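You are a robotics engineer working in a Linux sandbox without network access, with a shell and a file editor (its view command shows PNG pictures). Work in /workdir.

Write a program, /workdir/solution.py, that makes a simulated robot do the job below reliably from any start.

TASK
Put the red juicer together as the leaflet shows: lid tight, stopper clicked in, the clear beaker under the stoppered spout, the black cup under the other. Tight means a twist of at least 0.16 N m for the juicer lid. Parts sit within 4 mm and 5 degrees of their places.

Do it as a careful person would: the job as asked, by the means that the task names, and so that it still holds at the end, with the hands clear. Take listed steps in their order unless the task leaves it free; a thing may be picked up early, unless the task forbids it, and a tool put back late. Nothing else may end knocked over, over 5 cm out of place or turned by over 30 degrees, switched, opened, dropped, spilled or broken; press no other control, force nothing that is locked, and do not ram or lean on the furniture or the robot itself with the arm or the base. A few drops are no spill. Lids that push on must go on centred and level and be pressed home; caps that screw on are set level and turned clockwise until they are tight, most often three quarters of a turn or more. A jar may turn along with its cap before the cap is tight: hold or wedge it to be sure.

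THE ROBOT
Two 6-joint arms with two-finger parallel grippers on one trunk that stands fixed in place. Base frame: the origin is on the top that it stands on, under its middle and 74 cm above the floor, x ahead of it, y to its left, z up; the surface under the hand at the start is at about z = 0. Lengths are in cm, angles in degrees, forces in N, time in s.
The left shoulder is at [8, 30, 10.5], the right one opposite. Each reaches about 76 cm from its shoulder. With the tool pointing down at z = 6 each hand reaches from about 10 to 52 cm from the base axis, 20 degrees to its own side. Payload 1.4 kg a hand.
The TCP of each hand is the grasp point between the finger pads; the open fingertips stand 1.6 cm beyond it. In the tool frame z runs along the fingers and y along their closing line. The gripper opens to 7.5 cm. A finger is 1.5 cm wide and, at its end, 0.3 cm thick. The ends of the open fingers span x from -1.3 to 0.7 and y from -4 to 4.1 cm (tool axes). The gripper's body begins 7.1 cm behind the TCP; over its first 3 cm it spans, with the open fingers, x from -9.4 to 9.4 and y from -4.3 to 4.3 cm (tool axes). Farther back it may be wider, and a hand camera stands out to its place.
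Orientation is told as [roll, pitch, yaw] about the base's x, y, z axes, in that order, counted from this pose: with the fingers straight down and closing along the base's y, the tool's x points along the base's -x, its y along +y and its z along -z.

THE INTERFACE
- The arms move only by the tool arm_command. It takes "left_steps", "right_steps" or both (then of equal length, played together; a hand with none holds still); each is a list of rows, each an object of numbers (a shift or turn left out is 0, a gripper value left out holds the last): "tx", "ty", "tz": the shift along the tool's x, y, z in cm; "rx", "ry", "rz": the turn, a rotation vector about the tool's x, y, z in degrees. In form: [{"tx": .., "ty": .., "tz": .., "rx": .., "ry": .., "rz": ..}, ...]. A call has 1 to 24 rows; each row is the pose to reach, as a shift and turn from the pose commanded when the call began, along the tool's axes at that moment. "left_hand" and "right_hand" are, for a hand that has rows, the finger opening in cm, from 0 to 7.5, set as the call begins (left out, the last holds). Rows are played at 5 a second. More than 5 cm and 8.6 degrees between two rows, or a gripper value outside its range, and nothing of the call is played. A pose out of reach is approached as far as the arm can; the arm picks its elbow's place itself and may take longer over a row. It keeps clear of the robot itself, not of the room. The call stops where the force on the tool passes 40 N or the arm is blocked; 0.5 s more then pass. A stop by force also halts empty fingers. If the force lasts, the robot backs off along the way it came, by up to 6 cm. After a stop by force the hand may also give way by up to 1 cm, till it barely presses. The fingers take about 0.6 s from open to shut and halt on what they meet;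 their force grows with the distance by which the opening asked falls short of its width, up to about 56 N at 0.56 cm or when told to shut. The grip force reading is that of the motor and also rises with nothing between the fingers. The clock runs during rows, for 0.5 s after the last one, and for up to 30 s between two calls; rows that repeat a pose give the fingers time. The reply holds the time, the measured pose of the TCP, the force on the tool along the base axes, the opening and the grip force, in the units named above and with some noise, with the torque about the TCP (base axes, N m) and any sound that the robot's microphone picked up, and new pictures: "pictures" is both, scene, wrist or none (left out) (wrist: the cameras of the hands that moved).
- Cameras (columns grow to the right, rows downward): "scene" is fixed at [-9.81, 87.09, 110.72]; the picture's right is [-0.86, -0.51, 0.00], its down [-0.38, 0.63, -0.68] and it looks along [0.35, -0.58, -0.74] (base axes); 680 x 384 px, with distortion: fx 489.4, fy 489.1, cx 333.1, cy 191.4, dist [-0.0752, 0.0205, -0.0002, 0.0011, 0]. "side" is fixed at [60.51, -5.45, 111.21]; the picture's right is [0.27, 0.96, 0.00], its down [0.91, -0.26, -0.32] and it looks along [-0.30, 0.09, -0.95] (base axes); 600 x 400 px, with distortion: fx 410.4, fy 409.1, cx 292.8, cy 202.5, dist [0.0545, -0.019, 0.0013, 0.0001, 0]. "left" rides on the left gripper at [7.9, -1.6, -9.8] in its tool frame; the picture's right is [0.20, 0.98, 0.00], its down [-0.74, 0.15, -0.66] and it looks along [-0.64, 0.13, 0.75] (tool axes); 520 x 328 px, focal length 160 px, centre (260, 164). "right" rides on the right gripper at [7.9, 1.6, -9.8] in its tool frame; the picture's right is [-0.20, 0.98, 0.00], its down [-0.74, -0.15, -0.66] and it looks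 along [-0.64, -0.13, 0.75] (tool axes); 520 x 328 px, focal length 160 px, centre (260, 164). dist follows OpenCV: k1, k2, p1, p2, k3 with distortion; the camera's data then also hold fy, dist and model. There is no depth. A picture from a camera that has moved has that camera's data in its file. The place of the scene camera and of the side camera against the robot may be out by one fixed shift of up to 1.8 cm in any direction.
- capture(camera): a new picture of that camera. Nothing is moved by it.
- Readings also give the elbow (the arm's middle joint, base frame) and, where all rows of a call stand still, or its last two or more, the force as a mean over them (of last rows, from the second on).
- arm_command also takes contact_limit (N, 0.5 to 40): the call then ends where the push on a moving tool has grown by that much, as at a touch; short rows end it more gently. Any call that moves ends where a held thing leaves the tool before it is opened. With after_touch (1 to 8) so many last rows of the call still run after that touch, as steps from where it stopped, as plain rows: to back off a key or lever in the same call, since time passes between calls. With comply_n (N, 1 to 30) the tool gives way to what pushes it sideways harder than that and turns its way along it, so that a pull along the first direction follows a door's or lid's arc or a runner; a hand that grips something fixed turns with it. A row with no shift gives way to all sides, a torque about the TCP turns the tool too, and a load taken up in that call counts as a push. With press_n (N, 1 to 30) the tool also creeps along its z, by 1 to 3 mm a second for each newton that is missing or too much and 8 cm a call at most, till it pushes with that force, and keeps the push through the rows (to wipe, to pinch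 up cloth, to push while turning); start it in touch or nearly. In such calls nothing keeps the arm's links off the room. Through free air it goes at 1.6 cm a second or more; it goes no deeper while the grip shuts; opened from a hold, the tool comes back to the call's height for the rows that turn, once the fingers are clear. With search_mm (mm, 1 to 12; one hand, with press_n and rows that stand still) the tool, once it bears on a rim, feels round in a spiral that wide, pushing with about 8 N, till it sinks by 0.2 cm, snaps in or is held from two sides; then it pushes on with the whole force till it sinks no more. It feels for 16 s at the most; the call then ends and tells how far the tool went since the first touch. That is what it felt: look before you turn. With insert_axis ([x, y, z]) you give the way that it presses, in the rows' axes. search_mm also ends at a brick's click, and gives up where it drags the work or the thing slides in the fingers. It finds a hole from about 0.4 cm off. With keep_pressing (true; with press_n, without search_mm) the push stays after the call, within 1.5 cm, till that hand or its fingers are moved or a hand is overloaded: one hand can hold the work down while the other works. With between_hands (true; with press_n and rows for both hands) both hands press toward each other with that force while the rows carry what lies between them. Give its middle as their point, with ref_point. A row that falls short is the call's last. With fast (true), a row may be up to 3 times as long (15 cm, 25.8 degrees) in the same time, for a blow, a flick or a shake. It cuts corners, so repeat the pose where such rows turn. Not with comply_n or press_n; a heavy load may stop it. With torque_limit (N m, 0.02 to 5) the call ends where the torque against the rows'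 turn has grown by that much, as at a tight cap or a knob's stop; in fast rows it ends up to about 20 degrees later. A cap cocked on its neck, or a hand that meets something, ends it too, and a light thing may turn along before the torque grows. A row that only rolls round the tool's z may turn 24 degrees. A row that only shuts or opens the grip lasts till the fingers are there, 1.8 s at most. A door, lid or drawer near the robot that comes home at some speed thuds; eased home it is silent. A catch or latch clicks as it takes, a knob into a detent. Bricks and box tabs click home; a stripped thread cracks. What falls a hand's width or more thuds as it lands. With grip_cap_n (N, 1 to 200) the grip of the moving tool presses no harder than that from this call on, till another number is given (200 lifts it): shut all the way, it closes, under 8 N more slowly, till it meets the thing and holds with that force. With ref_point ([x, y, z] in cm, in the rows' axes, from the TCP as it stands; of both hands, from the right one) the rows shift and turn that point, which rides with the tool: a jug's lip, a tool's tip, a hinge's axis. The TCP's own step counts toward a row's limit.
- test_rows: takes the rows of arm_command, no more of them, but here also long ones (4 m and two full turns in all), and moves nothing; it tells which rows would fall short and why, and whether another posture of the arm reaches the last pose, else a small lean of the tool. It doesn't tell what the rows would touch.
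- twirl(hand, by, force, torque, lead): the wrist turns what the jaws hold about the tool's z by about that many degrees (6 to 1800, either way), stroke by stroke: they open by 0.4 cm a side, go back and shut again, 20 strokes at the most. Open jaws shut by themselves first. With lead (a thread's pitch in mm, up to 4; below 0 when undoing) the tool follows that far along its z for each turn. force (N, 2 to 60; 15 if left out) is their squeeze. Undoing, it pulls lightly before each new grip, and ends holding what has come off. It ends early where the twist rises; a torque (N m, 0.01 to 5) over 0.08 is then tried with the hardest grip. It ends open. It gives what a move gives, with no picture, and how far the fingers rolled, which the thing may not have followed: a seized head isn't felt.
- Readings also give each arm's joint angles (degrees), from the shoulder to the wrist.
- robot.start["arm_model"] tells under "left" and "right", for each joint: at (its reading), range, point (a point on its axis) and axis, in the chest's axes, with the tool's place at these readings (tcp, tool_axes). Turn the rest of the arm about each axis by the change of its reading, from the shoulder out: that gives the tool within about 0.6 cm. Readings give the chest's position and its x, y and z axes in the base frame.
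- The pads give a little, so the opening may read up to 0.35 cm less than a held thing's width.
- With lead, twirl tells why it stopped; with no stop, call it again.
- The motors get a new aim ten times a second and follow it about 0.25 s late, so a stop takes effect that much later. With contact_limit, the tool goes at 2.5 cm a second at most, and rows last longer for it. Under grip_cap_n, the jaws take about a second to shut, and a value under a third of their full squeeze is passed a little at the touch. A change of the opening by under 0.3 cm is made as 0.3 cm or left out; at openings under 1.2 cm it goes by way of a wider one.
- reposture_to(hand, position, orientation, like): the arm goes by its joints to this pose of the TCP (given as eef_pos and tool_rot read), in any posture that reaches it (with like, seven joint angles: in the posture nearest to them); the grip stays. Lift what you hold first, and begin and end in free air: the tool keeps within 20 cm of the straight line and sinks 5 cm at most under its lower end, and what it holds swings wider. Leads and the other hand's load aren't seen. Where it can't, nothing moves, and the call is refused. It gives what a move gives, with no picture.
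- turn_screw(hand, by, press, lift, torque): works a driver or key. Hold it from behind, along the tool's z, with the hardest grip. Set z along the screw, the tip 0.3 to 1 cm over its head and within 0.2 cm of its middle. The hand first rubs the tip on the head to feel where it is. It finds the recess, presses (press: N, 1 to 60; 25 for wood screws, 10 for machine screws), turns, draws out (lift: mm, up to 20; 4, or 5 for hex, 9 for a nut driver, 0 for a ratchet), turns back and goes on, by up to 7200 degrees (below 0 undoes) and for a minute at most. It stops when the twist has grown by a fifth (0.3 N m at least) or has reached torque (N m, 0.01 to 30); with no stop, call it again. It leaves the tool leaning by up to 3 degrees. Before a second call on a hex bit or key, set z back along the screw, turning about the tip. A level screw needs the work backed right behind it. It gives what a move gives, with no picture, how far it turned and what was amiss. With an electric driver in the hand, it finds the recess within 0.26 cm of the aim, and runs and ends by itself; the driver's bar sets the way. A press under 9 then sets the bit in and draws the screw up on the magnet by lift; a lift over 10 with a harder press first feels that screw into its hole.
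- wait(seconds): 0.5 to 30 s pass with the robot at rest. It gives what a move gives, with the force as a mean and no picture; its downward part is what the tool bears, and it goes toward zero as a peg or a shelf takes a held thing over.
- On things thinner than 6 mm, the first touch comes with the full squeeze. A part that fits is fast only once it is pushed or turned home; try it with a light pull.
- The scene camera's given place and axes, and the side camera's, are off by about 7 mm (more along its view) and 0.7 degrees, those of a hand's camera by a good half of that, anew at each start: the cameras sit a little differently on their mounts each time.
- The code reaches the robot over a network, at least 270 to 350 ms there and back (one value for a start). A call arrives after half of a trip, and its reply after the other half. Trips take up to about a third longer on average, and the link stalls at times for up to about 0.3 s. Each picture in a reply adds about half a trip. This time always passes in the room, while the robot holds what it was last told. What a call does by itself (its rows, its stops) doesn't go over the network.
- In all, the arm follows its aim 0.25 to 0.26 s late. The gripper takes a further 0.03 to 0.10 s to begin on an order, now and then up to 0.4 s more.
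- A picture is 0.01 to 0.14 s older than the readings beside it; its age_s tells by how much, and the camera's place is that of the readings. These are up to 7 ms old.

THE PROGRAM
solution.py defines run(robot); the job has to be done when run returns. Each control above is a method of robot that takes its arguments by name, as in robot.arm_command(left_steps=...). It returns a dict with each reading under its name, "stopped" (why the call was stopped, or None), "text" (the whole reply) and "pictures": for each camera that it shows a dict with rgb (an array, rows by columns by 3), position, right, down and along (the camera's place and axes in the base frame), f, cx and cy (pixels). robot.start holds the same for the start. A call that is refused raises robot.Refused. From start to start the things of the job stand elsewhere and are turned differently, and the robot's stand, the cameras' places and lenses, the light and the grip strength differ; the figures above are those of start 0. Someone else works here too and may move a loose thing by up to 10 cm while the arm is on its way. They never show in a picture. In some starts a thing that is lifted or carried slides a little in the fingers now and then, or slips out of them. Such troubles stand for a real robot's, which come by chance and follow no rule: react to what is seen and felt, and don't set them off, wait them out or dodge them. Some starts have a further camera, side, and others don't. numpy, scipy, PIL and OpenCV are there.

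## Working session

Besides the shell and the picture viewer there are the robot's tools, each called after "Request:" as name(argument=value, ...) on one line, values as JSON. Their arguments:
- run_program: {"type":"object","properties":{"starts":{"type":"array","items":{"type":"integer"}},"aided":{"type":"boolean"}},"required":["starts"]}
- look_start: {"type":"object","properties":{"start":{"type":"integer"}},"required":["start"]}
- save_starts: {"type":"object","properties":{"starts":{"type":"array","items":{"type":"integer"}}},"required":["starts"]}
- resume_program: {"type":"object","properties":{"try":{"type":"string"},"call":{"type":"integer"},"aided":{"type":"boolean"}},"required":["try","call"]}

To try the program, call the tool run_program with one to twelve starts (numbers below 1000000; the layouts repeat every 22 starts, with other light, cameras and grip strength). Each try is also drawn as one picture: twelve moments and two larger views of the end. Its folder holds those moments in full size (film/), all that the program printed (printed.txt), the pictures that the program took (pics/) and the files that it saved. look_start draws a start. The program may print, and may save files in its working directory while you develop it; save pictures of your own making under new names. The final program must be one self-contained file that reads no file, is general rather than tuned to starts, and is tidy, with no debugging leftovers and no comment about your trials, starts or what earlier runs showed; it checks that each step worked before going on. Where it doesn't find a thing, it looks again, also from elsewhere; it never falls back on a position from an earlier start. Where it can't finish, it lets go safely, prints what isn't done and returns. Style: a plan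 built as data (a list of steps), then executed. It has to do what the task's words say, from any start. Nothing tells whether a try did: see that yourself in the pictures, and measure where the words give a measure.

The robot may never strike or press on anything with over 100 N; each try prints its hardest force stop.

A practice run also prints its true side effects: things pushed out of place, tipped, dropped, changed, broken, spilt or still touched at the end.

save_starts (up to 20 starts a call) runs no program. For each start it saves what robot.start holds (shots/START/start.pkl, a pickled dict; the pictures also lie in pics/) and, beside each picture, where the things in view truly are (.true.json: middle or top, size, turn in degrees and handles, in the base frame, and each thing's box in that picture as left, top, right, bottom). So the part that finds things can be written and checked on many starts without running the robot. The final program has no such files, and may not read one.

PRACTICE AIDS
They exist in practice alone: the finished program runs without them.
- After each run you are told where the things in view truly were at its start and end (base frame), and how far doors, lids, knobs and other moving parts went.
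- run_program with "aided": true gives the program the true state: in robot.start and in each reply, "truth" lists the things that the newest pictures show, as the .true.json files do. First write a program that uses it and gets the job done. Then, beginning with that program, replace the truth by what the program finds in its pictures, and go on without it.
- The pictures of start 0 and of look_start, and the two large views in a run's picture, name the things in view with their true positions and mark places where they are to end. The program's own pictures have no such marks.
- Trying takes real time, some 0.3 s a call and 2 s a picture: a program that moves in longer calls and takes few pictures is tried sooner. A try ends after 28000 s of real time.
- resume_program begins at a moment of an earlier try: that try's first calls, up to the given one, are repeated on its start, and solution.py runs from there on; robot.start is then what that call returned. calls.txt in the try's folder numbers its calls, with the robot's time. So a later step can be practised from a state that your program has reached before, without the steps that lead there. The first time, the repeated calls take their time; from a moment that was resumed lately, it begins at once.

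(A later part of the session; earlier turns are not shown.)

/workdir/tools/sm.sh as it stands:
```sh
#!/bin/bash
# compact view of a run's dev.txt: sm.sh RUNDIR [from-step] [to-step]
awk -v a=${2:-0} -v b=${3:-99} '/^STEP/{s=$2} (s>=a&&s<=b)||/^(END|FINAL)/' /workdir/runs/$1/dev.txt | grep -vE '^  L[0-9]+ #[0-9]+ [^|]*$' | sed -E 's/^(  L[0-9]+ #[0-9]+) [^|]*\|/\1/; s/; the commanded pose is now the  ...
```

```bash
cd /workdir && for s in 1 3 6; do echo == $s; tools/sm.sh 021_start$s 0 10 | grep -vE '^  (L[0-9]|squeeze|fingers)|^   =' ; tools/sm.sh 021_start$s 11 12 | grep -E 'lower|Could|FINAL' | head -4; tools/sm.sh 021_start$s 99; done
```

```text
== 1
STEP 0 survey call 0 sim0 real0 cpu1
STEP 1 turn_base call 24 sim69 real124 cpu24
  best_turn 0 base (37 2) 34 cpu28
STEP 2 fit drum call 24 sim69 real132 cpu28
 transfer #26 drum left tilt15 from (41 32 -0) to (28 52)
  lower #47 h0.06 floor-1.2 off (0.13 0.11) F (2 1 5)
 transfer #53 drum left tilt45 from (28 52 0) to base
  lower #76 h0.09 floor-1.2 off (0.07 0.01) F (-4 2 -2)
STEP 3 fit wiper call 80 sim200 real313 cpu42
 transfer #82 wiper left tilt35 from (20 35 0) to drum
  lower #105 h0.40 floor0.4 off (-0.00 -0.04) F (1 -0 1)
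  inspected #109 wip true(-0.1 -0.1 13.1) y-1 t0 err(0.1 0.0 0.0) y0 t0
STEP 4 fit strainer call 109 sim250 real377 cpu46
 transfer #111 strainer left tilt50 from (19 4 -0) to drum
  lower #135 h0.10 floor0.0 off (0.04 -0.02) F (2 -1 0)
  inspected #139 str true(-0.1 -0.3 13.1) t0 err(0.0 0.2 0.0) t1
STEP 5 fit auger call 139 sim298 real456 cpu52
 transfer #141 auger left tilt55 from (28 21 -0) to drum
  locate #143 auger
  find #148 auger True (27.5 21.3)
  lower #169 h1.13 floor-1.2 off (0.11 -0.18) F (-1 2 0)
   find_key #170 h0.91
  lower #171 h0.81 floor-1.2 off (0.21 -0.08) F (-1 2 -0)
  NOTE #180 left hand OOR row 2 (row 2: joint 4 at its end (1 is at the shoulder); short by 0.2 cm and 3.0 degrees)
  NOTE #181 left hand OOR row 1 (row 1: joint 4 at its end (1 is at the shoulder); short by 0.4 cm and 3.0 degrees)
  STOP #182 stopped in row 2 (left hand): the held thing left the tool
  NOTE #182 left hand OOR row 2 (row 2: joint 4 at its end (1 is at the shoulder); short by 0.3 cm and 5.0 degrees)
Could not put the auger in: the left hand lost the auger.
 let_go #182
  NOTE #184 left hand OOR row 4 (row 4: joint 4 at its end (1 is at the shoulder); short by 0.7 cm and 1.0 degrees)
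  inspected #185 aug true(0.0 -0.0 13.1) t0 err(-0.1 -0.1 0.0) t0
STEP 6 fit lid call 185 sim382 real578 cpu57
 transfer #187 lid right tilt55 from (45 -18 0) to drum
  lower #208 h0.97 floor-1.2 off (0.27 0.31) F (-1 -1 -1)
  feel #210 5.0 [('the right tool went since the first touch', [0.04, 0.25, -0.26])]
  lower #211 h0.49 floor-1.2 off (0.86 1.13) F (-1 -0 5)
   aim_again #217 h0.18
  lower #218 h0.13 floor-1.2 off (-0.10 -0.05) F (2 3 1)
STEP 7 tighten_lid call 222 sim462 real740 cpu62
  stroke #222 right tilt65 -90.0
  STOP #249 stopped in row 9 (right hand): the torque grew by the amount asked
  wind_up #250 0.53
STEP 8 fit hopper call 254 sim529 real843 cpu64
 transfer #256 hopper left tilt55 from (22 -23 -0) to lid
  lower #276 h1.97 floor-1.2 off (0.20 -0.19) F (1 -0 2)
  feel #278 5.0 [('the left tool went since the first touch', [-0.25, 0.29, -0.63])]
  lower #279 h1.38 floor-1.2 off (0.83 -0.79) F (-3 0 4)
   aim_again #285 h1.81
  lower #286 h1.78 floor-1.2 off (-0.06 0.00) F (1 -2 6)
  feel #288 6.0 [('the left tool went since the first touch', [-0.28, 0.27, -0.1])]
  lower #290 h1.41 floor-1.2 off (0.04 -0.18) F (1 -2 11)
   aim_again #296 h0.23
  lower #297 h0.03 floor-1.2 off (-0.33 0.44) F (3 -2 4)
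STEP 9 fit pusher call 301 sim638 real1071 cpu69
 transfer #303 pusher left tilt65 from (21 -6 0) to lid
  lower #326 h4.60 floor-1.2 off (0.01 0.01) F (-2 2 1)
  feel #328 5.0 [('the left tool went since the first touch', [0.46, -0.36, -4.55])]
  lower #329 h-0.21 floor-1.2 off (0.16 -0.30) F (-1 2 10)
  NOTE #331 left hand OOR row 1 (row 1: the arm can't take that pose from this posture; short by 0.0 cm and 5.0 degrees)
STEP 10 click_stopper call 333 sim699 real1185 cpu73
 aside #335 cup
 transfer #335 cup right tilt30 from (38 -33 -0) to (32 -24)
  lower #353 h-0.12 floor-1.2 off (0.27 0.03) F (-0 -1 8)
 transfer #357 stopper right tilt45 from (43 -41 -0) to drum
  lower #376 h0.89 floor-1.2 off (0.07 0.10) F (-2 -2 3)
  STOP #378 stopped in row 2 (right hand): it sank and bears again, or is held from two sides
  feel #378 5.0 [('stopped', 'stopped in row 2 (right hand): it sank and bears again, or is held from two sides'), ('the right tool went since the fir
  lower #379 h-0.05 floor-1.2 off (0.02 -0.01) F (-2 -2 4)
  pinch #383 left dip11 heading-70
  NOTE #393 heard snap
FINAL dru0.14 wip0.22 str0.22 aug0.12 lid0.30 hop0.23 pus0.30 !!sto(0.2 -0.3 -0.0)y0 t0 !!bea(-3.6 -4.1 -1.6)y0 t46 !!cup(-29.3 -19.3 0.0)y0 t0
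END GAVE UP at 11 stand the beaker under the stoppered spout call 691 sim1349 real2147 cpu173 MB394
  lower #421 h-0.56 floor-1.2 off (0.34 0.30) F (-0 -0 4)
  lower #448 h-0.21 floor-1.2 off (0.13 -0.37) F (0 -2 4)
  lower #475 h-0.01 floor-1.2 off (0.24 -0.49) F (-0 -0 0)
  lower #498 h0.03 floor-1.2 off (0.36 -0.73) F (-2 1 4)
FINAL dru0.14 wip0.22 str0.22 aug0.12 lid0.30 hop0.23 pus0.30 !!sto(0.2 -0.3 -0.0)y0 t0 !!bea(-3.6 -4.1 -1.6)y0 t46 !!cup(-29.3 -19.3 0.0)y0 t0
END GAVE UP at 11 stand the beaker under the stoppered spout call 691 sim1349 real2147 cpu173 MB394
== 3
STEP 0 survey call 0 sim0 real0 cpu1
STEP 1 turn_base call 24 sim66 real127 cpu23
  best_turn -90 base (40 26) 180 cpu59
  stroke #24 right tilt80 -72.0
  inspected #38 bas true(0.0 0.0 0.0) y0 t0 err(0.0 0.0 0.0) y0 t0
  stroke #38 left tilt50 -22.302322884807182
  inspected #53 bas true(0.0 0.0 0.0) y0 t0 err(0.0 0.0 0.0) y0 t0
STEP 2 fit drum call 53 sim146 real277 cpu62
 transfer #55 drum left tilt30 from (42 50 -0) to (40 62)
  lower #74 h0.12 floor-1.2 off (0.09 0.04) F (-1 1 -0)
 transfer #80 drum left tilt50 from (40 62 0) to base
  lower #105 h-0.01 floor-1.2 off (0.14 -0.10) F (-1 3 6)
STEP 3 fit wiper call 109 sim243 real417 cpu76
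 transfer #111 wiper left tilt45 from (26 70 -0) to drum
  lower #136 h0.57 floor0.6 off (-0.07 0.02) F (1 0 0)
  inspected #140 wip true(0.1 0.0 13.1) y1 t0 err(-0.2 -0.0 -0.1) y-1 t0
STEP 4 fit strainer call 140 sim292 real491 cpu82
 transfer #142 strainer left tilt50 from (25 47 0) to drum
  lower #165 h0.05 floor0.0 off (0.02 -0.02) F (-0 -0 -1)
  inspected #169 str true(-0.1 -0.2 13.1) t0 err(-0.0 0.1 -0.0) t0
STEP 5 fit auger call 169 sim340 real555 cpu88
 transfer #171 auger left tilt55 from (24 23 -0) to drum
  locate #173 auger
  find #178 auger True (23.6 22.6)
  lower #198 h1.33 floor-1.2 off (0.59 -0.55) F (-2 -1 1)
   find_key #205 h0.93
  lower #206 h0.74 floor-1.2 off (0.34 0.10) F (0 -1 1)
   find_key #219 h0.27
  lower #220 h0.08 floor-1.2 off (0.12 -0.13) F (1 0 4)
STEP 6 fit lid call 224 sim433 real716 cpu95
 transfer #226 lid left tilt45 from (57 14 -0) to drum
  lower #248 h-0.02 floor-1.2 off (0.17 -0.04) F (-3 0 3)
STEP 7 tighten_lid call 252 sim475 real778 cpu98
  stroke #252 left tilt65 -90.0
  STOP #281 stopped in row 8 (left hand): the torque grew by the amount asked
  wind_up #283 0.66
STEP 8 fit hopper call 287 sim542 real885 cpu100
 transfer #289 hopper left tilt55 from (38 6 -0) to lid
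  lower #309 h1.97 floor-1.2 off (0.34 -0.05) F (-1 -1 3)
  feel #311 5.0 [('the left tool went since the first touch', [0.32, 0.41, -0.56])]
  lower #312 h1.34 floor-1.2 off (1.55 0.10) F (-1 1 6)
   aim_again #318 h1.94
  lower #319 h1.91 floor-1.2 off (-0.13 -0.02) F (1 -1 9)
  STOP #321 stopped in row 2 (left hand): it sank and bears again, or is held from two sides
  feel #321 6.0 [('stopped', 'stopped in row 2 (left hand): it sank and bears again, or is held from two sides'), ('the left tool went since the first
  lower #322 h0.21 floor-1.2 off (-0.19 0.10) F (-2 2 -0)
STEP 9 fit pusher call 326 sim615 real1039 cpu104
 transfer #328 pusher left tilt60 from (19 8 -0) to lid
  lower #354 h-0.01 floor-1.2 off (0.28 -0.05) F (-1 -0 4)
STEP 10 click_stopper call 358 sim665 real1110 cpu107
 transfer #360 stopper right tilt50 from (26 -4 -0) to drum
  lower #381 h1.09 floor-1.2 off (-0.07 0.02) F (1 1 2)
  STOP #383 stopped in row 2 (right hand): it sank and bears again, or is held from two sides
  feel #383 5.0 [('stopped', 'stopped in row 2 (right hand): it sank and bears again, or is held from two sides'), ('the right tool went since the fir
  lower #384 h0.07 floor-1.2 off (0.08 0.02) F (-3 -4 0)
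  pinch #388 right dip0 heading-70
  NOTE #398 heard snap
FINAL dru0.05 wip0.27 str0.19 aug0.04 lid0.21 hop0.21 pus0.29 sto0.11 !!bea(-0.4 -0.6 0.0)y0 t0 !!cup(-48.3 -4.7 0.0)y0 t0
END GAVE UP at 11 stand the beaker under the stoppered spout call 690 sim1224 real1967 cpu211 MB374
Could not stand the beaker under the stoppered spout: the left hand has no free way.
  lower #426 h-0.00 floor-1.2 off (0.50 0.27) F (-3 -2 3)
  lower #449 h0.02 floor-1.2 off (0.38 -0.04) F (-0 -2 6)
  lower #471 h-0.03 floor-1.2 off (0.32 -0.06) F (-1 1 3)
FINAL dru0.05 wip0.27 str0.19 aug0.04 lid0.21 hop0.21 pus0.29 sto0.11 !!bea(-0.4 -0.6 0.0)y0 t0 !!cup(-48.3 -4.7 0.0)y0 t0
END GAVE UP at 11 stand the beaker under the stoppered spout call 690 sim1224 real1967 cpu211 MB374
== 6
STEP 0 survey call 0 sim0 real0 cpu1
STEP 1 turn_base call 24 sim68 real103 cpu21
  best_turn 0 base (43 -1) -11 cpu24
STEP 2 fit drum call 24 sim68 real109 cpu24
 transfer #26 drum left tilt60 from (39 26 -0) to base
  lower #54 h0.33 floor-1.2 off (0.05 -0.04) F (-1 -1 2)
STEP 3 fit wiper call 58 sim143 real211 cpu30
 transfer #60 wiper right tilt55 from (22 30 -0) to drum
  lower #80 h6.86 floor1.2 off (0.34 0.24) F (1 0 1)
  feel #82 5.0 [('the right tool went since the first touch', [0.16, 0.39, -0.13])]
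  lower #83 h6.58 floor1.2 off (1.58 1.40) F (1 0 6)
   aim_again #89 h5.59
  lower #93 h0.99 floor1.2 off (-0.40 -0.17) F (1 1 1)
  inspected #97 wip true(-0.1 -0.1 13.1) y1 t0 err(0.2 0.2 -0.0) y0 t0
STEP 4 fit strainer call 97 sim226 real344 cpu35
 transfer #99 strainer right tilt55 from (28 2 -0) to drum
  lower #124 h0.14 floor0.2 off (0.02 0.04) F (0 -0 1)
  inspected #128 str true(0.1 0.1 13.1) t0 err(-0.1 -0.1 0.0) t1
STEP 5 fit auger call 128 sim274 real419 cpu40
 transfer #130 auger right tilt60 from (27 -9 0) to drum
  lower #154 h1.55 floor-1.2 off (0.15 -0.11) F (2 0 3)
   find_key #159 h1.34
  lower #160 h1.24 floor-1.2 off (0.22 0.23) F (-0 1 0)
  NOTE #173 right hand OOR row 3 (row 3: joint 4 at its end (1 is at the shoulder); short by 0.3 cm and 3.0 degrees)
  NOTE #174 right hand OOR row 1 (row 1: joint 4 at its end (1 is at the shoulder); short by 0.7 cm and 3.0 degrees)
   find_key #174 h1.38
  NOTE #175 right hand OOR row 1 (row 1: joint 4 at its end (1 is at the shoulder); short by 0.6 cm and 2.0 degrees)
  lower #175 h1.31 floor-1.2 off (0.10 -0.08) F (-1 -3 -1)
   find_key #179 h0.28
  lower #180 h0.15 floor-1.2 off (0.15 -0.00) F (-1 -5 1)
STEP 6 fit lid call 184 sim359 real602 cpu45
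 transfer #186 lid right tilt55 from (53 -24 -0) to drum
  lower #205 h1.02 floor-1.2 off (0.41 0.19) F (1 2 2)
  STOP #207 stopped in row 2 (right hand): it sank and bears again, or is held from two sides
  feel #207 5.0 [('stopped', 'stopped in row 2 (right hand): it sank and bears again, or is held from two sides'), ('the right tool went since the fir
  lower #209 h0.17 floor-1.2 off (0.74 0.75) F (-0 -1 0)
STEP 7 tighten_lid call 213 sim422 real713 cpu49
  stroke #213 right tilt70 -90.0
  STOP #222 stopped in row 3 (right hand): the torque grew by the amount asked
  wind_up #229 0.13
  STOP #236 stopped in row 3 (right hand): the torque grew by the amount asked
  wind_up #243 0.53
STEP 8 fit hopper call 247 sim472 real807 cpu52
 transfer #249 hopper right tilt60 from (28 -23 -0) to lid
  lower #269 h2.32 floor-1.2 off (0.28 0.17) F (2 2 4)
  feel #271 5.0 [('the right tool went since the first touch', [-0.61, -0.11, -0.16])]
  lower #273 h0.87 floor-1.2 off (0.73 0.92) F (3 -2 7)
   aim_again #279 h1.26
  lower #280 h1.21 floor-1.2 off (-0.25 0.26) F (7 5 3)
  STOP #282 stopped in row 2 (right hand): it sank and bears again, or is held from two sides
  feel #282 6.0 [('stopped', 'stopped in row 2 (right hand): it sank and bears again, or is held from two sides'), ('the right tool went since the fir
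  lower #284 h0.31 floor-1.2 off (-0.12 0.05) F (-3 -2 1)
STEP 9 fit pusher call 288 sim559 real1002 cpu57
 transfer #290 pusher right tilt65 from (14 7 -0) to lid
  lower #314 h0.07 floor-1.2 off (0.10 0.04) F (-0 -1 4)
STEP 10 click_stopper call 318 sim608 real1070 cpu61
 transfer #320 stopper left tilt45 from (14 -13 0) to drum
  lower #339 h0.01 floor-1.2 off (0.20 -0.24) F (0 -0 5)
  pinch #343 right dip0 heading30
  NOTE #352 heard snap
FINAL dru0.11 wip0.15 str0.25 aug0.05 lid0.18 hop0.18 pus0.18 sto0.17 !!bea(0.5 0.6 0.0)y0 t0 !!cup(-5.8 -39.3 0.0)y0 t0
END GAVE UP at 11 stand the beaker under the stoppered spout call 705 sim1303 real2075 cpu173 MB397
  lower #374 h0.10 floor-1.2 off (0.64 -0.73) F (-0 -1 4)
Could not stand the beaker under the stoppered spout: the left hand has no free way.
  lower #400 h0.06 floor-1.2 off (0.57 -0.83) F (1 1 4)
  lower #424 h0.08 floor-1.2 off (0.76 -0.71) F (1 -0 2)
FINAL dru0.11 wip0.15 str0.25 aug0.05 lid0.18 hop0.18 pus0.18 sto0.17 !!bea(0.5 0.6 0.0)y0 t0 !!cup(-5.8 -39.3 0.0)y0 t0
END GAVE UP at 11 stand the beaker under the stoppered spout call 705 sim1303 real2075 cpu173 MB397
```

```bash
cd /workdir && for s in 9 11; do echo == $s; tools/sm.sh 021_start$s 0 10 | grep -vE '^  (L[0-9]|squeeze|fingers)|^   =' | uniq -f4 -w30 ; tools/sm.sh 021_start$s 11 12 | grep -E 'STEP|transfer|lower|Could|FINAL' | head -30; tools/sm.sh 021_start$s 99; done; tools/sm.sh 021_start4 5 5 | head -20
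```

```text
== 9
STEP 0 survey call 0 sim0 real0 cpu1
STEP 1 turn_base call 24 sim67 real104 cpu23
  best_turn 0 base (38 23) -93 cpu27
STEP 2 fit drum call 24 sim67 real111 cpu27
 transfer #26 drum left tilt40 from (40 47 0) to base
  lower #50 h0.07 floor-1.2 off (0.13 -0.05) F (-3 0 4)
STEP 3 fit wiper call 54 sim137 real208 cpu32
 transfer #56 wiper left tilt40 from (12 49 0) to drum
  lower #77 h0.50 floor0.6 off (-0.01 0.03) F (2 -0 0)
  inspected #81 wip true(-0.1 0.0 13.1) y-2 t0 err(0.1 0.1 -0.0) y1 t0
STEP 4 fit strainer call 81 sim180 real276 cpu37
 transfer #83 strainer left tilt45 from (25 18 -0) to drum
  lower #106 h0.15 floor0.0 off (-0.00 0.04) F (1 -2 1)
  inspected #110 str true(-0.1 0.1 13.1) t0 err(0.1 -0.0 0.0) t0
STEP 5 fit auger call 110 sim228 real344 cpu44
 transfer #112 auger left tilt55 from (14 12 -0) to drum
  lower #132 h1.29 floor-1.2 off (0.35 -0.44) F (-1 -1 2)
   find_key #136 h0.73
  lower #138 h-0.12 floor-1.2 off (0.03 -0.05) F (-2 -0 3)
STEP 6 fit lid call 142 sim280 real435 cpu48
 transfer #144 lid left tilt45 from (52 1 -0) to drum
  lower #162 h0.76 floor-1.2 off (0.31 -0.10) F (1 -2 2)
  feel #164 5.0 [('the left tool went since the first touch', [-0.19, 0.26, -0.28])]
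  lower #165 h-0.01 floor-1.2 off (0.81 -0.27) F (-6 1 8)
STEP 7 tighten_lid call 169 sim339 real555 cpu52
  stroke #169 left tilt60 -90.0
  STOP #192 stopped in row 10 (left hand): the torque grew by the amount asked
  wind_up #193 0.62
STEP 8 fit hopper call 197 sim400 real649 cpu54
 transfer #199 hopper left tilt55 from (13 -5 0) to lid
  lower #221 h-0.06 floor-1.2 off (0.04 0.05) F (-2 0 4)
STEP 9 fit pusher call 225 sim442 real716 cpu58
 transfer #227 pusher left tilt60 from (30 -1 -0) to lid
  lower #252 h-0.06 floor-1.2 off (0.15 -0.09) F (-0 0 3)
STEP 10 click_stopper call 256 sim492 real790 cpu62
 transfer #258 stopper left tilt50 from (25 7 -0) to drum
  lower #276 h0.74 floor-1.2 off (0.08 -0.11) F (-2 3 7)
  feel #278 5.0 [('the left tool went since the first touch', [-0.38, 0.21, -0.09])]
  lower #279 h-0.30 floor-1.2 off (-0.15 0.09) F (-3 -0 8)
  pinch #283 left dip22 heading80
  NOTE #293 heard snap
FINAL dru0.10 wip0.17 str0.17 aug0.04 lid0.23 hop0.23 pus0.20 !!sto(0.1 -0.3 -0.0)y0 t0 !!bea(-0.3 0.5 0.0)y0 t0 !!cup(30.7 -13.0 0.0)y0 t0
END GAVE UP at 11 stand the beaker under the stoppered spout call 697 sim1239 real1919 cpu186 MB354
STEP 11 fit beaker call 296 sim579 real971 cpu70
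 transfer #298 beaker left tilt50 from (23 32 0) to base
  lower #313 h0.01 floor-1.2 off (0.69 -0.12) F (-1 1 5)
 transfer #319 beaker left tilt55 from (39 33 0) to base
  lower #338 h0.03 floor-1.2 off (0.57 0.13) F (-2 1 4)
 transfer #344 beaker left tilt55 from (39 34 -0) to base
  lower #363 h0.03 floor-1.2 off (0.89 0.13) F (-1 1 5)
 transfer #369 beaker left tilt50 from (40 34 0) to base
  lower #388 h0.03 floor-1.2 off (0.55 0.03) F (-1 -0 4)
Could not stand the beaker under the stoppered spout: the beaker does not sit right.
 transfer #396 beaker left tilt50 from (39 33 0) to base
  lower #419 h-0.42 floor-1.2 off (0.28 0.03) F (0 1 3)
 transfer #425 beaker left tilt55 from (39 33 0) to base
  lower #447 h0.13 floor-1.2 off (0.71 -0.10) F (-1 1 3)
 transfer #453 beaker left tilt50 from (39 33 0) to base
  lower #472 h0.00 floor-1.2 off (0.53 -0.07) F (-0 0 5)
 transfer #478 beaker left tilt55 from (39 33 0) to base
  lower #496 h0.03 floor-1.2 off (0.55 0.16) F (-2 2 7)
Could not stand the beaker under the stoppered spout: the beaker does not sit right.
 transfer #502 beaker left tilt55 from (39 33 0) to base
  lower #522 h0.04 floor-1.2 off (0.94 0.13) F (-1 0 2)
 transfer #528 beaker left tilt50 from (39 33 0) to base
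  lower #548 h0.03 floor-1.2 off (0.87 0.12) F (-1 0 3)
 transfer #554 beaker left tilt50 from (39 33 -0) to base
  lower #571 h0.05 floor-1.2 off (1.03 0.21) F (-0 -0 2)
 transfer #577 beaker left tilt50 from (39 33 0) to base
  lower #595 h0.10 floor-1.2 off (0.85 0.17) F (0 0 3)
Could not stand the beaker under the stoppered spout: the beaker does not sit right.
 transfer #601 beaker left tilt50 from (39 33 -0) to base
  lower #620 h0.02 floor-1.2 off (0.90 0.22) F (-1 0 4)
FINAL dru0.10 wip0.17 str0.17 aug0.04 lid0.23 hop0.23 pus0.20 !!sto(0.1 -0.3 -0.0)y0 t0 !!bea(-0.3 0.5 0.0)y0 t0 !!cup(30.7 -13.0 0.0)y0 t0
END GAVE UP at 11 stand the beaker under the stoppered spout call 697 sim1239 real1919 cpu186 MB354
== 11
STEP 0 survey call 0 sim0 real0 cpu1
STEP 1 turn_base call 24 sim68 real176 cpu24
  best_turn 0 base (40 34) -90 cpu27
STEP 2 fit drum call 24 sim68 real179 cpu27
 transfer #26 drum left tilt20 from (36 65 -0) to (20 -6)
  lower #48 h0.46 floor-1.2 off (0.00 -0.03) F (0 -3 6)
  feel #50 5.0 [('the left tool went since the first touch', [-0.36, 0.62, 0.01])]
  lower #51 h0.34 floor-1.2 off (-0.11 0.41) F (-2 6 7)
 transfer #57 drum left tilt45 from (20 -6 0) to base
  lower #83 h-0.06 floor-1.2 off (0.12 0.02) F (-0 -1 6)
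STEP 3 fit wiper call 87 sim228 real380 cpu43
 transfer #89 wiper left tilt40 from (9 52 0) to drum
  lower #114 h0.40 floor0.4 off (0.03 0.03) F (1 -0 1)
  inspected #118 wip true(0.0 0.1 13.1) y0 t0 err(-0.1 -0.1 -0.0) y-1 t0
STEP 4 fit strainer call 118 sim280 real459 cpu48
 transfer #120 strainer left tilt45 from (22 28 -0) to drum
  lower #139 h0.01 floor0.0 off (-0.04 0.11) F (0 0 0)
  inspected #143 str true(0.0 0.1 13.1) t0 err(-0.0 -0.1 0.0) t0
STEP 5 fit auger call 143 sim323 real522 cpu53
 transfer #145 auger left tilt55 from (27 16 -0) to drum
  lower #169 h1.02 floor-1.2 off (0.49 -0.25) F (-1 0 1)
   find_key #171 h0.51
  lower #173 h0.10 floor-1.2 off (0.03 0.11) F (-3 0 4)
STEP 6 fit lid call 177 sim378 real600 cpu58
 transfer #179 lid left tilt45 from (44 14 -0) to drum
  lower #201 h-0.09 floor-1.2 off (0.19 0.02) F (-1 -1 2)
STEP 7 tighten_lid call 205 sim422 real662 cpu63
  stroke #205 left tilt60 -90.0
  STOP #227 stopped in row 10 (left hand): the torque grew by the amount asked
  wind_up #230 0.62
STEP 8 fit hopper call 234 sim488 real770 cpu65
 transfer #236 hopper left tilt55 from (35 -5 -0) to lid
  lower #258 h-0.17 floor-1.2 off (0.03 0.07) F (-3 -1 5)
STEP 9 fit pusher call 262 sim533 real831 cpu69
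 transfer #264 pusher left tilt55 from (36 46 -0) to lid
  lower #291 h-0.17 floor-1.2 off (0.18 -0.04) F (-4 1 1)
STEP 10 click_stopper call 295 sim586 real907 cpu74
 transfer #297 stopper left tilt50 from (12 17 0) to drum
  NOTE #302 left hand OOR row 2 (row 2: the arm would meet the robot's body; short by 0.8 cm and 0.0 degrees)
  NOTE #303 left hand OOR row 1 (row 1: the arm would meet the robot's body; short by 2.9 cm and 0.0 degrees)
Could not click the stopper in: the left hand does not get to the stopper.
 let_go #305
 transfer #307 stopper left tilt50 from (12 17 0) to drum
  NOTE #308 left hand OOR row 23 (row 23: the arm would meet the robot's body; short by 0.3 cm and 5.0 degrees)
  NOTE #310 left hand OOR row 2 (row 2: the arm would meet the robot's body; short by 0.4 cm and 4.0 degrees)
  NOTE #313 left hand OOR row 1 (row 1: the arm would meet the robot's body; short by 3.3 cm and 5.0 degrees)
Could not click the stopper in: the left hand does not get to the stopper.
 let_go #315
 transfer #317 stopper left tilt10 from (12 17 0) to (40 16)
  NOTE #318 left hand OOR row 2 (row 2: the arm would meet the robot's body; short by 0.8 cm and 7.0 degrees)
  lower #332 h-0.03 floor-1.2 off (0.03 -0.11) F (2 -0 6)
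 transfer #338 stopper left tilt50 from (40 16 -0) to drum
  lower #359 h0.88 floor-1.2 off (0.17 -0.07) F (-1 0 3)
  STOP #361 stopped in row 2 (left hand): it sank and bears again, or is held from two sides
  feel #361 5.0 [('stopped', 'stopped in row 2 (left hand): it sank and bears again, or is held from two sides'), ('the left tool went since the first
  lower #362 h-0.02 floor-1.2 off (0.10 -0.10) F (-2 -1 3)
  pinch #366 left dip22 heading80
  NOTE #374 heard snap
FINAL dru0.16 wip0.03 str0.10 aug0.03 lid0.23 hop0.23 pus0.23 sto0.21 !!bea(0.0 -0.6 0.0)y0 t0 !!cup(-0.2 0.7 1.2)y0 t1
END GAVE UP at 12 stand the cup under the other spout call 987 sim1728 real2500 cpu247 MB396
STEP 11 fit beaker call 377 sim739 real1155 cpu97
 transfer #379 beaker left tilt50 from (28 43 -0) to base
  lower #397 h0.01 floor-1.2 off (0.35 0.21) F (-0 1 4)
 transfer #403 beaker left tilt50 from (41 45 -0) to base
  lower #420 h-0.09 floor-1.2 off (0.32 -0.05) F (-1 0 3)
 transfer #426 beaker left tilt55 from (41 45 -0) to base
  lower #442 h0.03 floor-1.2 off (0.29 0.16) F (-4 -1 4)
 transfer #448 beaker left tilt50 from (41 45 -0) to base
  lower #466 h0.05 floor-1.2 off (0.51 0.07) F (-0 1 5)
Could not stand the beaker under the stoppered spout: the beaker does not sit right.
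 transfer #472 beaker left tilt50 from (41 45 0) to base
  lower #487 h-0.07 floor-1.2 off (0.32 0.09) F (0 1 6)
 transfer #493 beaker left tilt50 from (41 45 -0) to base
  lower #516 h0.03 floor-1.2 off (0.26 -0.22) F (-1 0 5)
 transfer #522 beaker left tilt55 from (40 44 -0) to base
  lower #539 h-0.03 floor-1.2 off (0.73 0.37) F (0 1 4)
 transfer #545 beaker left tilt50 from (41 45 -0) to base
  lower #563 h-0.08 floor-1.2 off (0.29 0.14) F (-1 -0 3)
Could not stand the beaker under the stoppered spout: the beaker does not sit right.
 transfer #569 beaker left tilt55 from (41 45 0) to base
  lower #590 h0.04 floor-1.2 off (0.52 0.11) F (-1 0 2)
 transfer #596 beaker left tilt55 from (41 45 -0) to base
  lower #611 h-0.01 floor-1.2 off (0.45 0.29) F (-1 0 3)
 transfer #617 beaker left tilt55 from (41 45 0) to base
  lower #639 h0.01 floor-1.2 off (0.66 0.08) F (-2 -0 4)
 transfer #645 beaker left tilt50 from (41 45 0) to base
  lower #666 h0.11 floor-1.2 off (0.59 0.22) F (-2 -1 3)
Could not stand the beaker under the stoppered spout: the beaker does not sit right.
 transfer #672 beaker left tilt50 from (41 45 0) to base
  lower #691 h-0.10 floor-1.2 off (0.13 0.03) F (0 2 4)
FINAL dru0.16 wip0.03 str0.10 aug0.03 lid0.23 hop0.23 pus0.23 sto0.21 !!bea(0.0 -0.6 0.0)y0 t0 !!cup(-0.2 0.7 1.2)y0 t1
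END GAVE UP at 12 stand the cup under the other spout call 987 sim1728 real2500 cpu247 MB396
STEP 5 fit auger call 174 sim395 real673 cpu64
 transfer #176 auger left tilt65 from (28 -9 -0) to drum
  squeeze #183 auger 2.08
  L39 #186 aug true(-5.0 23.9 2.9) t0 err(0.1 0.1 0.1) t0
  L40 #188 aug true(0.5 -0.1 21.7) t0 err(0.1 0.2 0.2) t1
  lower #197 h1.50 floor-1.2 off (0.08 -0.27) F (0 -1 1)
   find_key #202 h0.93
  lower #203 h0.81 floor-1.2 off (0.26 -0.14) F (1 -1 3)
  NOTE #214 left hand OOR row 2 (row 2: the arm can't take that pose from this posture; short by 0.8 cm and 2.0 degrees)
  NOTE #215 left hand OOR row 1 (row 1: the arm can't take that pose from this posture; short by 1.7 cm and 3.0 degrees)
  NOTE #216 left hand OOR row 1 (row 1: the arm can't take that pose from this posture; short by 2.0 cm and 3.0 degrees)
  NOTE #217 left hand OOR row 1 (row 1: the arm can't take that pose from this posture; short by 2.0 cm and 3.0 degrees)
   find_key #217 h1.32
  NOTE #218 left hand OOR row 1 (row 1: the arm can't take that pose from this posture; short by 2.1 cm and 3.0 degrees)
  lower #218 h1.32 floor-1.2 off (0.57 -0.32) F (-3 1 -1)
  NOTE #219 left hand OOR row 1 (row 1: the arm can't take that pose from this posture; short by 1.8 cm and 2.0 degrees)
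  NOTE #220 left hand OOR row 1 (row 1: the arm can't take that pose from this posture; short by 1.5 cm and 2.0 degrees)
  NOTE #221 left hand OOR row 1 (row 1: the arm can't take that pose from this posture; short by 0.6 cm and 1.0 degrees)
   find_key #222 h-0.13
  lower #223 h0.99 floor-1.2 off (0.29 -0.32) F (5 0 8)
```

```bash
cd /workdir && cat src/planning.py src/kinematics.py
```

```text
from functools import cache
from scipy.sparse.csgraph import dijkstra
from scipy.spatial.distance import cdist
from kinematics import *
# --- cut ---

# ----------------------------------------------------------------------------------------
# Free space, paths and the choice of grips.
# ----------------------------------------------------------------------------------------

FAR = 3.0                           # clearances are told up to here
HEADINGS = np.arange(0, 360, 10.0)
TILTS = np.arange(10, 81, 5.0)


class Failure(Exception):
    """A step did not work out."""


def gaps(tree, points, radii):
    return tree.query(points, eps=0.05, distance_upper_bound=FAR + radii.max())[0] - radii


def shortest_route(nodes, passable):
    """The nodes that lead from the first one to the second; legs are only tried when they are needed."""
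    lengths, tried = cdist(nodes, nodes) ** 1.1 + 30, {}
    while len(tried) < 400:
        before, route = dijkstra(lengths, indices=1, return_predecessors=True)[1], [0]
        if before[0] < 0:
            break
        while route[-1] != 1:
            route.append(before[route[-1]])
        for a, b in zip(route, route[1:]):
            if not tried.get((a, b)) and not tried.setdefault((a, b), passable(nodes[a], nodes[b])):
                lengths[a, b] = lengths[b, a] = 0
                break
        else:
            return nodes[route]
    return None


class Space:
    """What one arm has to keep clear of: the table, parts, clutter, the mast and the other arm."""

    def __init__(self, chain, parts, clutter, other_arm, mishaps):
        self.chain, self.parts, self.clutter, self.mishaps = chain, parts, clutter, mishaps
        self.robot = np.vstack([MAST_SPHERES + (0, 0, 0, 1), other_arm + (0, 0, 0, 3)])

    def gaps_to_things(self, spheres):
        """For each set of spheres, its narrowest gap to the clutter and to each part."""
        points, radii = spheres[..., :3], spheres[..., 3]
        rooms = [gaps(self.clutter, points, radii + 1.2).min(-1)]
        for name, frame in self.parts.items():
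            part, local, room = PARTS[name], apply(inverse(frame), points), np.full(radii.shape, FAR)
            near = ((np.hypot(local[..., 0], local[..., 1]) < part.radius + FAR + radii)
                    & (np.abs(local[..., 2] - part.height / 2) < part.height / 2 + FAR + radii))
            if near.any():
                room[near] = gaps(part.tree, local[near], radii[near])
            rooms.append(room.min(-1))
        return np.minimum(np.stack(rooms, axis=-1), FAR)

    def clearances(self, joints, opening, load=None):
        """For each posture, the gap to each obstacle; load is a held part's name and pose in the tool."""
        tools = self.chain.forward(joints)[0]
        hand = self.chain.hand_spheres(tools, opening)
        if load:
            skin = apply(load[1], PARTS[load[0]].skin)
            hand = np.concatenate([hand, carried(tools, np.insert(skin, 3, 0.4, axis=1))], axis=1)
        spheres = np.concatenate([hand, self.chain.link_spheres(joints)], axis=1)
        rooms = [(spheres[..., 2] - spheres[..., 3]).min(1)]
        for mine, theirs in ((spheres, self.robot), (hand, self.chain.column)):
            flat = mine.reshape(-1, 4)
            apart = (cdist(flat[:, :3], theirs[:, :3]) - theirs[:, 3]).min(1) - flat[:, 3]
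            rooms.append(apart.reshape(len(mine), -1).min(1))
        return np.c_[np.minimum(np.transpose(rooms), FAR), self.gaps_to_things(spheres)]

    def strain(self, tools, opening, least=0.2, load=None):
        """How cramped each series of tool poses is for the arm; infinite where it cannot be played."""
        joints = self.chain.solve(tools)
        leeway = self.chain.leeway(joints).min(1)
        cost = np.where(leeway > 4, (np.maximum(30 - leeway, 0) / 12) ** 2, np.inf)
        for mishap in self.mishaps:
            apart = ((tools - mishap)[..., :3, :] * (3, 3, 3, 0.25)) ** 2
            cost += 5 * np.exp(-apart.sum((-1, -2)).min(1) / 2)
        rooms = np.full((len(tools), len(self.parts) + 4), FAR)
        for postures in np.swapaxes(joints, 0, 1):
            live = np.isfinite(cost) & (rooms.min(1) > least)
            if live.any():
                rooms[live] = np.minimum(rooms[live], self.clearances(postures[live], opening, load))
        cramp = (1.5 / np.maximum(rooms + 0.1, 0.1) - 1.5 / (FAR + 0.1)).sum(1)
        return np.where(rooms.min(1) > least, cost + cramp, np.inf)

    def path(self, start, goal, opening, load=None):
        """Postures that lead from start to goal along straight lines of the joints, or None."""
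        ends = np.array([start, goal])
        tools, rooms = self.chain.forward(ends)[0], self.clearances(ends, opening, load)
        leeway = min(3, self.chain.leeway(ends).min() - 1)

        def free(postures):
            away = cdist(self.chain.forward(postures)[0][:, :3, 3], tools[:, :3, 3])
            needed = np.minimum(margin, (rooms - 0.25 + 0.15 * away[..., None]).min(1))
            return (self.clearances(postures, opening, load) > needed).all(1) & (self.chain.leeway(postures) > leeway)

        def passable(a, b):
            postures = np.linspace(a, b, int(np.abs(a - b).max() / 2) + 9)[1:-1]
            return all(free(postures[first::7]).all() for first in (3, 0, 6, 1, 5, 2, 4))

        drawn = [shifted(tools @ pose(-back * UP), rise * UP) for back, rise in ((0, 5), (0, 12), (0, 20), (6, 1), (6, 8))]
        folded = [ends + (0, -lift, bend, 0, 0, 0) for lift, bend in ((12, 0), (25, 0), (25, 15), (40, 15))]
        plain = np.vstack([*self.chain.solve(np.array(drawn)), *folded])
        random = np.random.default_rng(0)
        spread = random.normal(size=(300, 6)) * (25, 25, 25, 25, 15, 25) * random.uniform(0.2, 1.3, (300, 1))
        wild = np.vstack([plain, start + np.clip(random.uniform(-0.3, 1.3, (300, 1)), 0, 1) * (goal - start) + spread])
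        for nodes, margin in ((plain, 2.9), (plain, 1.7), (wild, 1.7), (wild, 0.8)):
            route = shortest_route(np.vstack([ends, nodes[free(nodes)]]), passable)
            if route is not None:
                return route
        return None

    def strains(self, name, frame, way, opening, least):
        """The strain of each grip on a part that moves from a pose along a straight way."""
        result = np.full(awkwardness(name).shape, np.inf)
        usable = np.broadcast_to(np.isfinite(awkwardness(name)).any(-1, keepdims=True), result.shape)
        tools = shifted(frame @ grips(name)[usable][:, None], np.linspace(0, 1, 3)[:, None] * way)
        result[usable] = self.strain(tools, opening, least)
        return result


@cache
def grips(name):
    """Tool poses on a part, by tilt, side of the rim and heading."""
    return np.array([PARTS[name].grip.poses(HEADINGS, tilt) for tilt in TILTS]).reshape(len(TILTS), -1, len(HEADINGS), 4, 4)


@cache
def awkwardness(name):
    """A cost for each grip: infinite where the open hand would meet the part itself or the table under it."""
    part = PARTS[name]
    finger = FINGER_SPHERES + (0, part.grip.opening / 2, 0, 0)
    camera = np.c_[HAND_CAMERA * [(1, 1, 1), (1, -1, 1)], (2.1, 2.1)]
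    spheres = carried(grips(name), np.vstack([finger, finger * (1, -1, 1, 1), PALM_SPHERES, camera]))
    room = np.minimum(gaps(part.tree, spheres[..., :3], spheres[..., 3]).min(-1), 0.6)
    above_table = (spheres[..., 2] - spheres[..., 3]).min(-1)
    return np.where((room > 0.05) & (above_table > 0.5), 5 * (0.6 - room) + TILTS[:, None, None] / 40, np.inf)


def turned(strains, degrees):
    """The strains of the same grips once the part is turned about its axis."""
    return np.roll(strains, -round(degrees / HEADINGS[1]), axis=-1)


def fitting_turns(name):
    """The turns about its own axis that leave a part as it was."""
    return np.arange(0, 360, PARTS[name].period or HEADINGS[1])


def best_grip(name, pickings, placings=None):
    """Of strains by hand for taking and for leaving a part: the least sum, its hand and its grip."""
    options = []
    for hand, picking in pickings.items():
        placing = np.min([turned(placings[hand], turn) for turn in fitting_turns(name)], axis=0) if placings else 0
        total = picking + placing + awkwardness(name)
        options.append((total.min(), hand, grips(name)[np.unravel_index(total.argmin(), total.shape)]))
    return min(options, key=lambda option: option[0])
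from parts import *
# --- cut ---

# ----------------------------------------------------------------------------------------
# The arms' build.  Joint angles are in degrees, six to an arm, from the shoulder out.
# ----------------------------------------------------------------------------------------

SIDES = {"left": 1, "right": -1}
JOINTS = [0, 1, 3, 4, 5, 6]         # the readings list a seventh joint, which is locked

# A finger in tool axes, with y counted outward from its pad: two convex pieces, and the
# edges of it that the hand's camera sees.
KNEE = [(0.68, 0, -1.2), (0.68, 0.68, -1.2), (-3.0, 0.1, -1.2), (-3.0, 0.4, -1.2)]
FINGER = ([(0.68, 0, 1.62), (0.68, 0.22, 1.62), (-0.4, 0, 1.62), (-0.4, 0.22, 1.62), *KNEE],
          [*KNEE, (0.7, 2.35, -5.15), (0.7, 0.5, -6.8), (0.7, 2.45, -6.8), (-8.6, 0.35, -6.6), (-8.6, 2.45, -6.8)])
FINGER_EDGES = np.array([[(0.66, 0.66, -1.0), (0.66, 0.24, 1.3)], [(0.7, 2.1, -4.75), (0.7, 0.8, -1.6)],
                         [(-1.6, -0.02, 0.3), (-5.0, 0.2, -3.4)], [(0.46, 0.17, 1.64), (0.46, 0.09, 1.64)]])
HAND_CAMERA = np.array([7.85, -1.62, -9.85])


def beads(start, end, radius):
    """Spheres (x, y, z, radius) that stand in for a rod."""
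    count = int(np.linalg.norm(np.subtract(end, start)) / radius) + 2
    return np.c_[np.linspace(start, end, count), np.full(count, radius)]


def carried(frames, spheres):
    points = apply(frames, spheres[:, :3])
    return np.concatenate([points, np.broadcast_to(spheres[:, 3:], (*points.shape[:-1], 1))], axis=-1)


FINGER_SPHERES = np.vstack([
    beads((0.54, 0.12, 1.47), (-0.3, 0.12, 1.47), 0.14), beads((0.46, 0.15, 1.1), (0.35, 0.33, -1.2), 0.25),
    beads((-0.5, 0.14, 1.15), (-2.7, 0.25, -1.3), 0.22), beads((-0.3, 0.22, 0.2), (-1.2, 0.3, -1.3), 0.3),
    beads((0.28, 0.38, -1.5), (0.25, 1.88, -5.1), 0.43), beads((0.25, 0.55, -2.2), (0.25, 0.9, -6.2), 0.45),
    beads((-2.8, 0.5, -1.9), (-8.0, 0.9, -6.2), 0.55), beads((-1.1, 0.6, -2.2), (-1.8, 1.3, -5.0), 0.7),
    beads((-0.4, 1.5, -5.9), (-7.8, 1.5, -6.4), 1.1)])
PALM_SPHERES = np.vstack(
    [beads((x, -3.2, -8.2), (x, 3.2, -8.2), 1.8) for x in (-1.1, -4.4, -7.6)]
    + [beads((-4.4, 0, -11), (-4.4, 0, -17), 3.5)])
MAST_SPHERES = np.vstack([beads((0, 0, 0), (0, 0, 1), 5.8), beads((0, 0, 6), (-11, 0, 37), 3.5),
                          beads((-11, 0, 37), (-10, 0, 62), 5)])


class Chain:
    """An arm's kinematics: a turntable, three parallel hinges, a sideways hinge and a roll."""

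    def __init__(self, side, start):
        model = start["arm_model"][side]
        chest = pose(start["chest position"], np.transpose(start["chest axes"]))
        self.mirror = np.array([SIDES[side], 1, 1, 1, SIDES[side], SIDES[side]])
        angles = np.radians(self.joints(model["at"]))
        points = apply(chest, model["point"])[JOINTS]
        roll_axis = chest[:3, :3] @ model["axis"][-1]
        wrist = points[5] + roll_axis * ((points[4] - points[5]) @ roll_axis)
        self.limits = np.sort(self.joints(np.transpose(model["range"])).T)
        self.foot = points[0] * (1, 1, 0)
        self.wrist = np.array(model["tool_axes"]) @ (chest[:3, :3].T @ (wrist - chest[:3, 3]) - model["tcp"])
        # In the arm's upright plane a point is the complex number reach + i * height.
        knots = (np.vstack([points[1:4], wrist]) - self.foot) @ (np.cos(angles[0]), -np.sin(angles[0]), 1j)
        self.shoulder, self.links = knots[0], np.diff(knots) * np.exp(1j * np.cumsum(angles[1:4]))
        camera = HAND_CAMERA * (1, SIDES[side], 1)
        self.palm = np.vstack([PALM_SPHERES, beads((-1, 0, -12), camera, 1.0), np.r_[camera, 2.1]])
        self.column = np.vstack([beads(self.foot + 3 * UP, self.foot + 10 * UP, 5.0),
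                                 beads(self.foot - (0, 8, 2.5), self.foot + (0, 8, -2.5), 4.5)])

    def joints(self, reading):
        """Joint angles as read, with those of the right arm counted like those of the left."""
        middle = np.array([0, 0, 0, 0, 90, 0])
        return middle + self.mirror * (np.asarray(reading)[..., JOINTS] - middle)

    def forward(self, joints):
        """The tool's pose, and the places of shoulder, elbow, forearm's end and wrist."""
        joints = np.asarray(joints, float)
        pitches = np.cumsum(joints[..., 1:4], axis=-1)
        plane = self.shoulder + np.cumsum(self.links * np.exp(-1j * np.radians(pitches)), axis=-1)
        plane = np.insert(plane, 0, self.shoulder, axis=-1)
        heading = euler("z", -joints[..., 0])
        knots = self.foot + plane.real[..., None] * heading[..., None, :, 0] + plane.imag[..., None] * UP
        axes = heading @ euler("YXZ", pitches[..., 2] - 180, joints[..., 4] - 90, joints[..., 5]) @ TOOL_DOWN
        return pose(knots[..., 3, :] - axes @ self.wrist, axes), knots

    def solve(self, tools):
        """The joints for tool poses; out of reach, the elbow comes out straight."""
        wrist = tools[..., :3, 3] + tools[..., :3, :3] @ self.wrist - self.foot
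        heading = np.degrees(np.arctan2(wrist[..., 1], wrist[..., 0]))
        turn = euler("z", -heading) @ tools[..., :3, :3] @ TOOL_DOWN
        pitch = np.pi + np.arctan2(turn[..., 0, 2], turn[..., 2, 2])
        lean = np.pi / 2 - np.arcsin(np.clip(turn[..., 1, 2], -1, 1))
        roll = np.arctan2(turn[..., 1, 0], turn[..., 1, 1])
        span = (np.hypot(wrist[..., 0], wrist[..., 1]) + 1j * wrist[..., 2]
                - self.shoulder - self.links[2] * np.exp(-1j * pitch))
        upper, fore = np.abs(self.links[:2])
        bend = np.arccos(np.clip((np.abs(span) ** 2 - upper ** 2 - fore ** 2) / (2 * upper * fore), -1, 1))
        elbow = bend + np.angle(self.links[1] / self.links[0])
        shoulder = np.angle((self.links[0] + self.links[1] * np.exp(-1j * elbow)) / span)
        angles = np.degrees([shoulder, elbow, pitch - shoulder - elbow, lean, roll])
        return np.stack([-heading, *angles], axis=-1)

    def leeway(self, joints):
        """Degrees left to the nearest joint limit or awkward posture."""
        room = np.minimum(joints - self.limits[:, 0], self.limits[:, 1] - joints)
        wrist = self.forward(joints)[1][..., 3, :2] - self.foot[:2]
        awkward = [(joints[..., 2] - 25) / 2, room[..., 4] - 10, 3 * (np.linalg.norm(wrist, axis=-1) - 7)]
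        return np.minimum(room.min(-1), np.min(awkward, axis=0))

    def axes(self, joints):
        """A point on each joint's axis, and the axis."""
        tool, knots = self.forward(joints)
        hinge = euler("z", -joints[0])[:, 1]
        sideways = euler("ZY", -joints[0], joints[1:4].sum() - 180)[:, 0]
        return np.vstack([self.foot, knots, knots[3]]), np.array([-UP, hinge, hinge, hinge, sideways, -tool[:3, 2]])

    def wrist_loads(self, joints):
        """The torque, in N m, that the hand's weight puts on each of the wrist's joints."""
        points, axes = self.axes(joints)
        hand, motor = apply(self.forward(joints)[0], (-3.5, 0, -8)), points[4] + 4 * axes[4]
        torques = np.cross(hand - points, -0.059 * UP) + np.cross(motor - points, -0.039 * UP)
        return (torques * axes).sum(1) * (0, 0, 0, 1, 1, 1)

    def hand_spheres(self, tools, opening):
        finger = FINGER_SPHERES + (0, opening / 2, 0, 0)
        return carried(tools, np.vstack([finger, finger * (1, -1, 1, 1), self.palm]))

    def link_spheres(self, joints):
        knots = self.forward(joints)[1]
        motor = knots[..., 3, :] + 4 * euler("ZY", -joints[..., 0], joints[..., 1:4].sum(-1) - 180)[..., 0]
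        points = np.concatenate([np.linspace(knots[..., 0, :], knots[..., 1, :], 6, axis=-2)[..., 1:, :],
                                 np.linspace(knots[..., 1, :], knots[..., 2, :], 7, axis=-2),
                                 motor[..., None, :]], axis=-2)
        radii = np.broadcast_to([4.5] * 4 + [6, 6.5, 6.5] + [4.8] * 5 + [4.2], points.shape[:-1])
        return np.concatenate([points, radii[..., None]], axis=-1)
```

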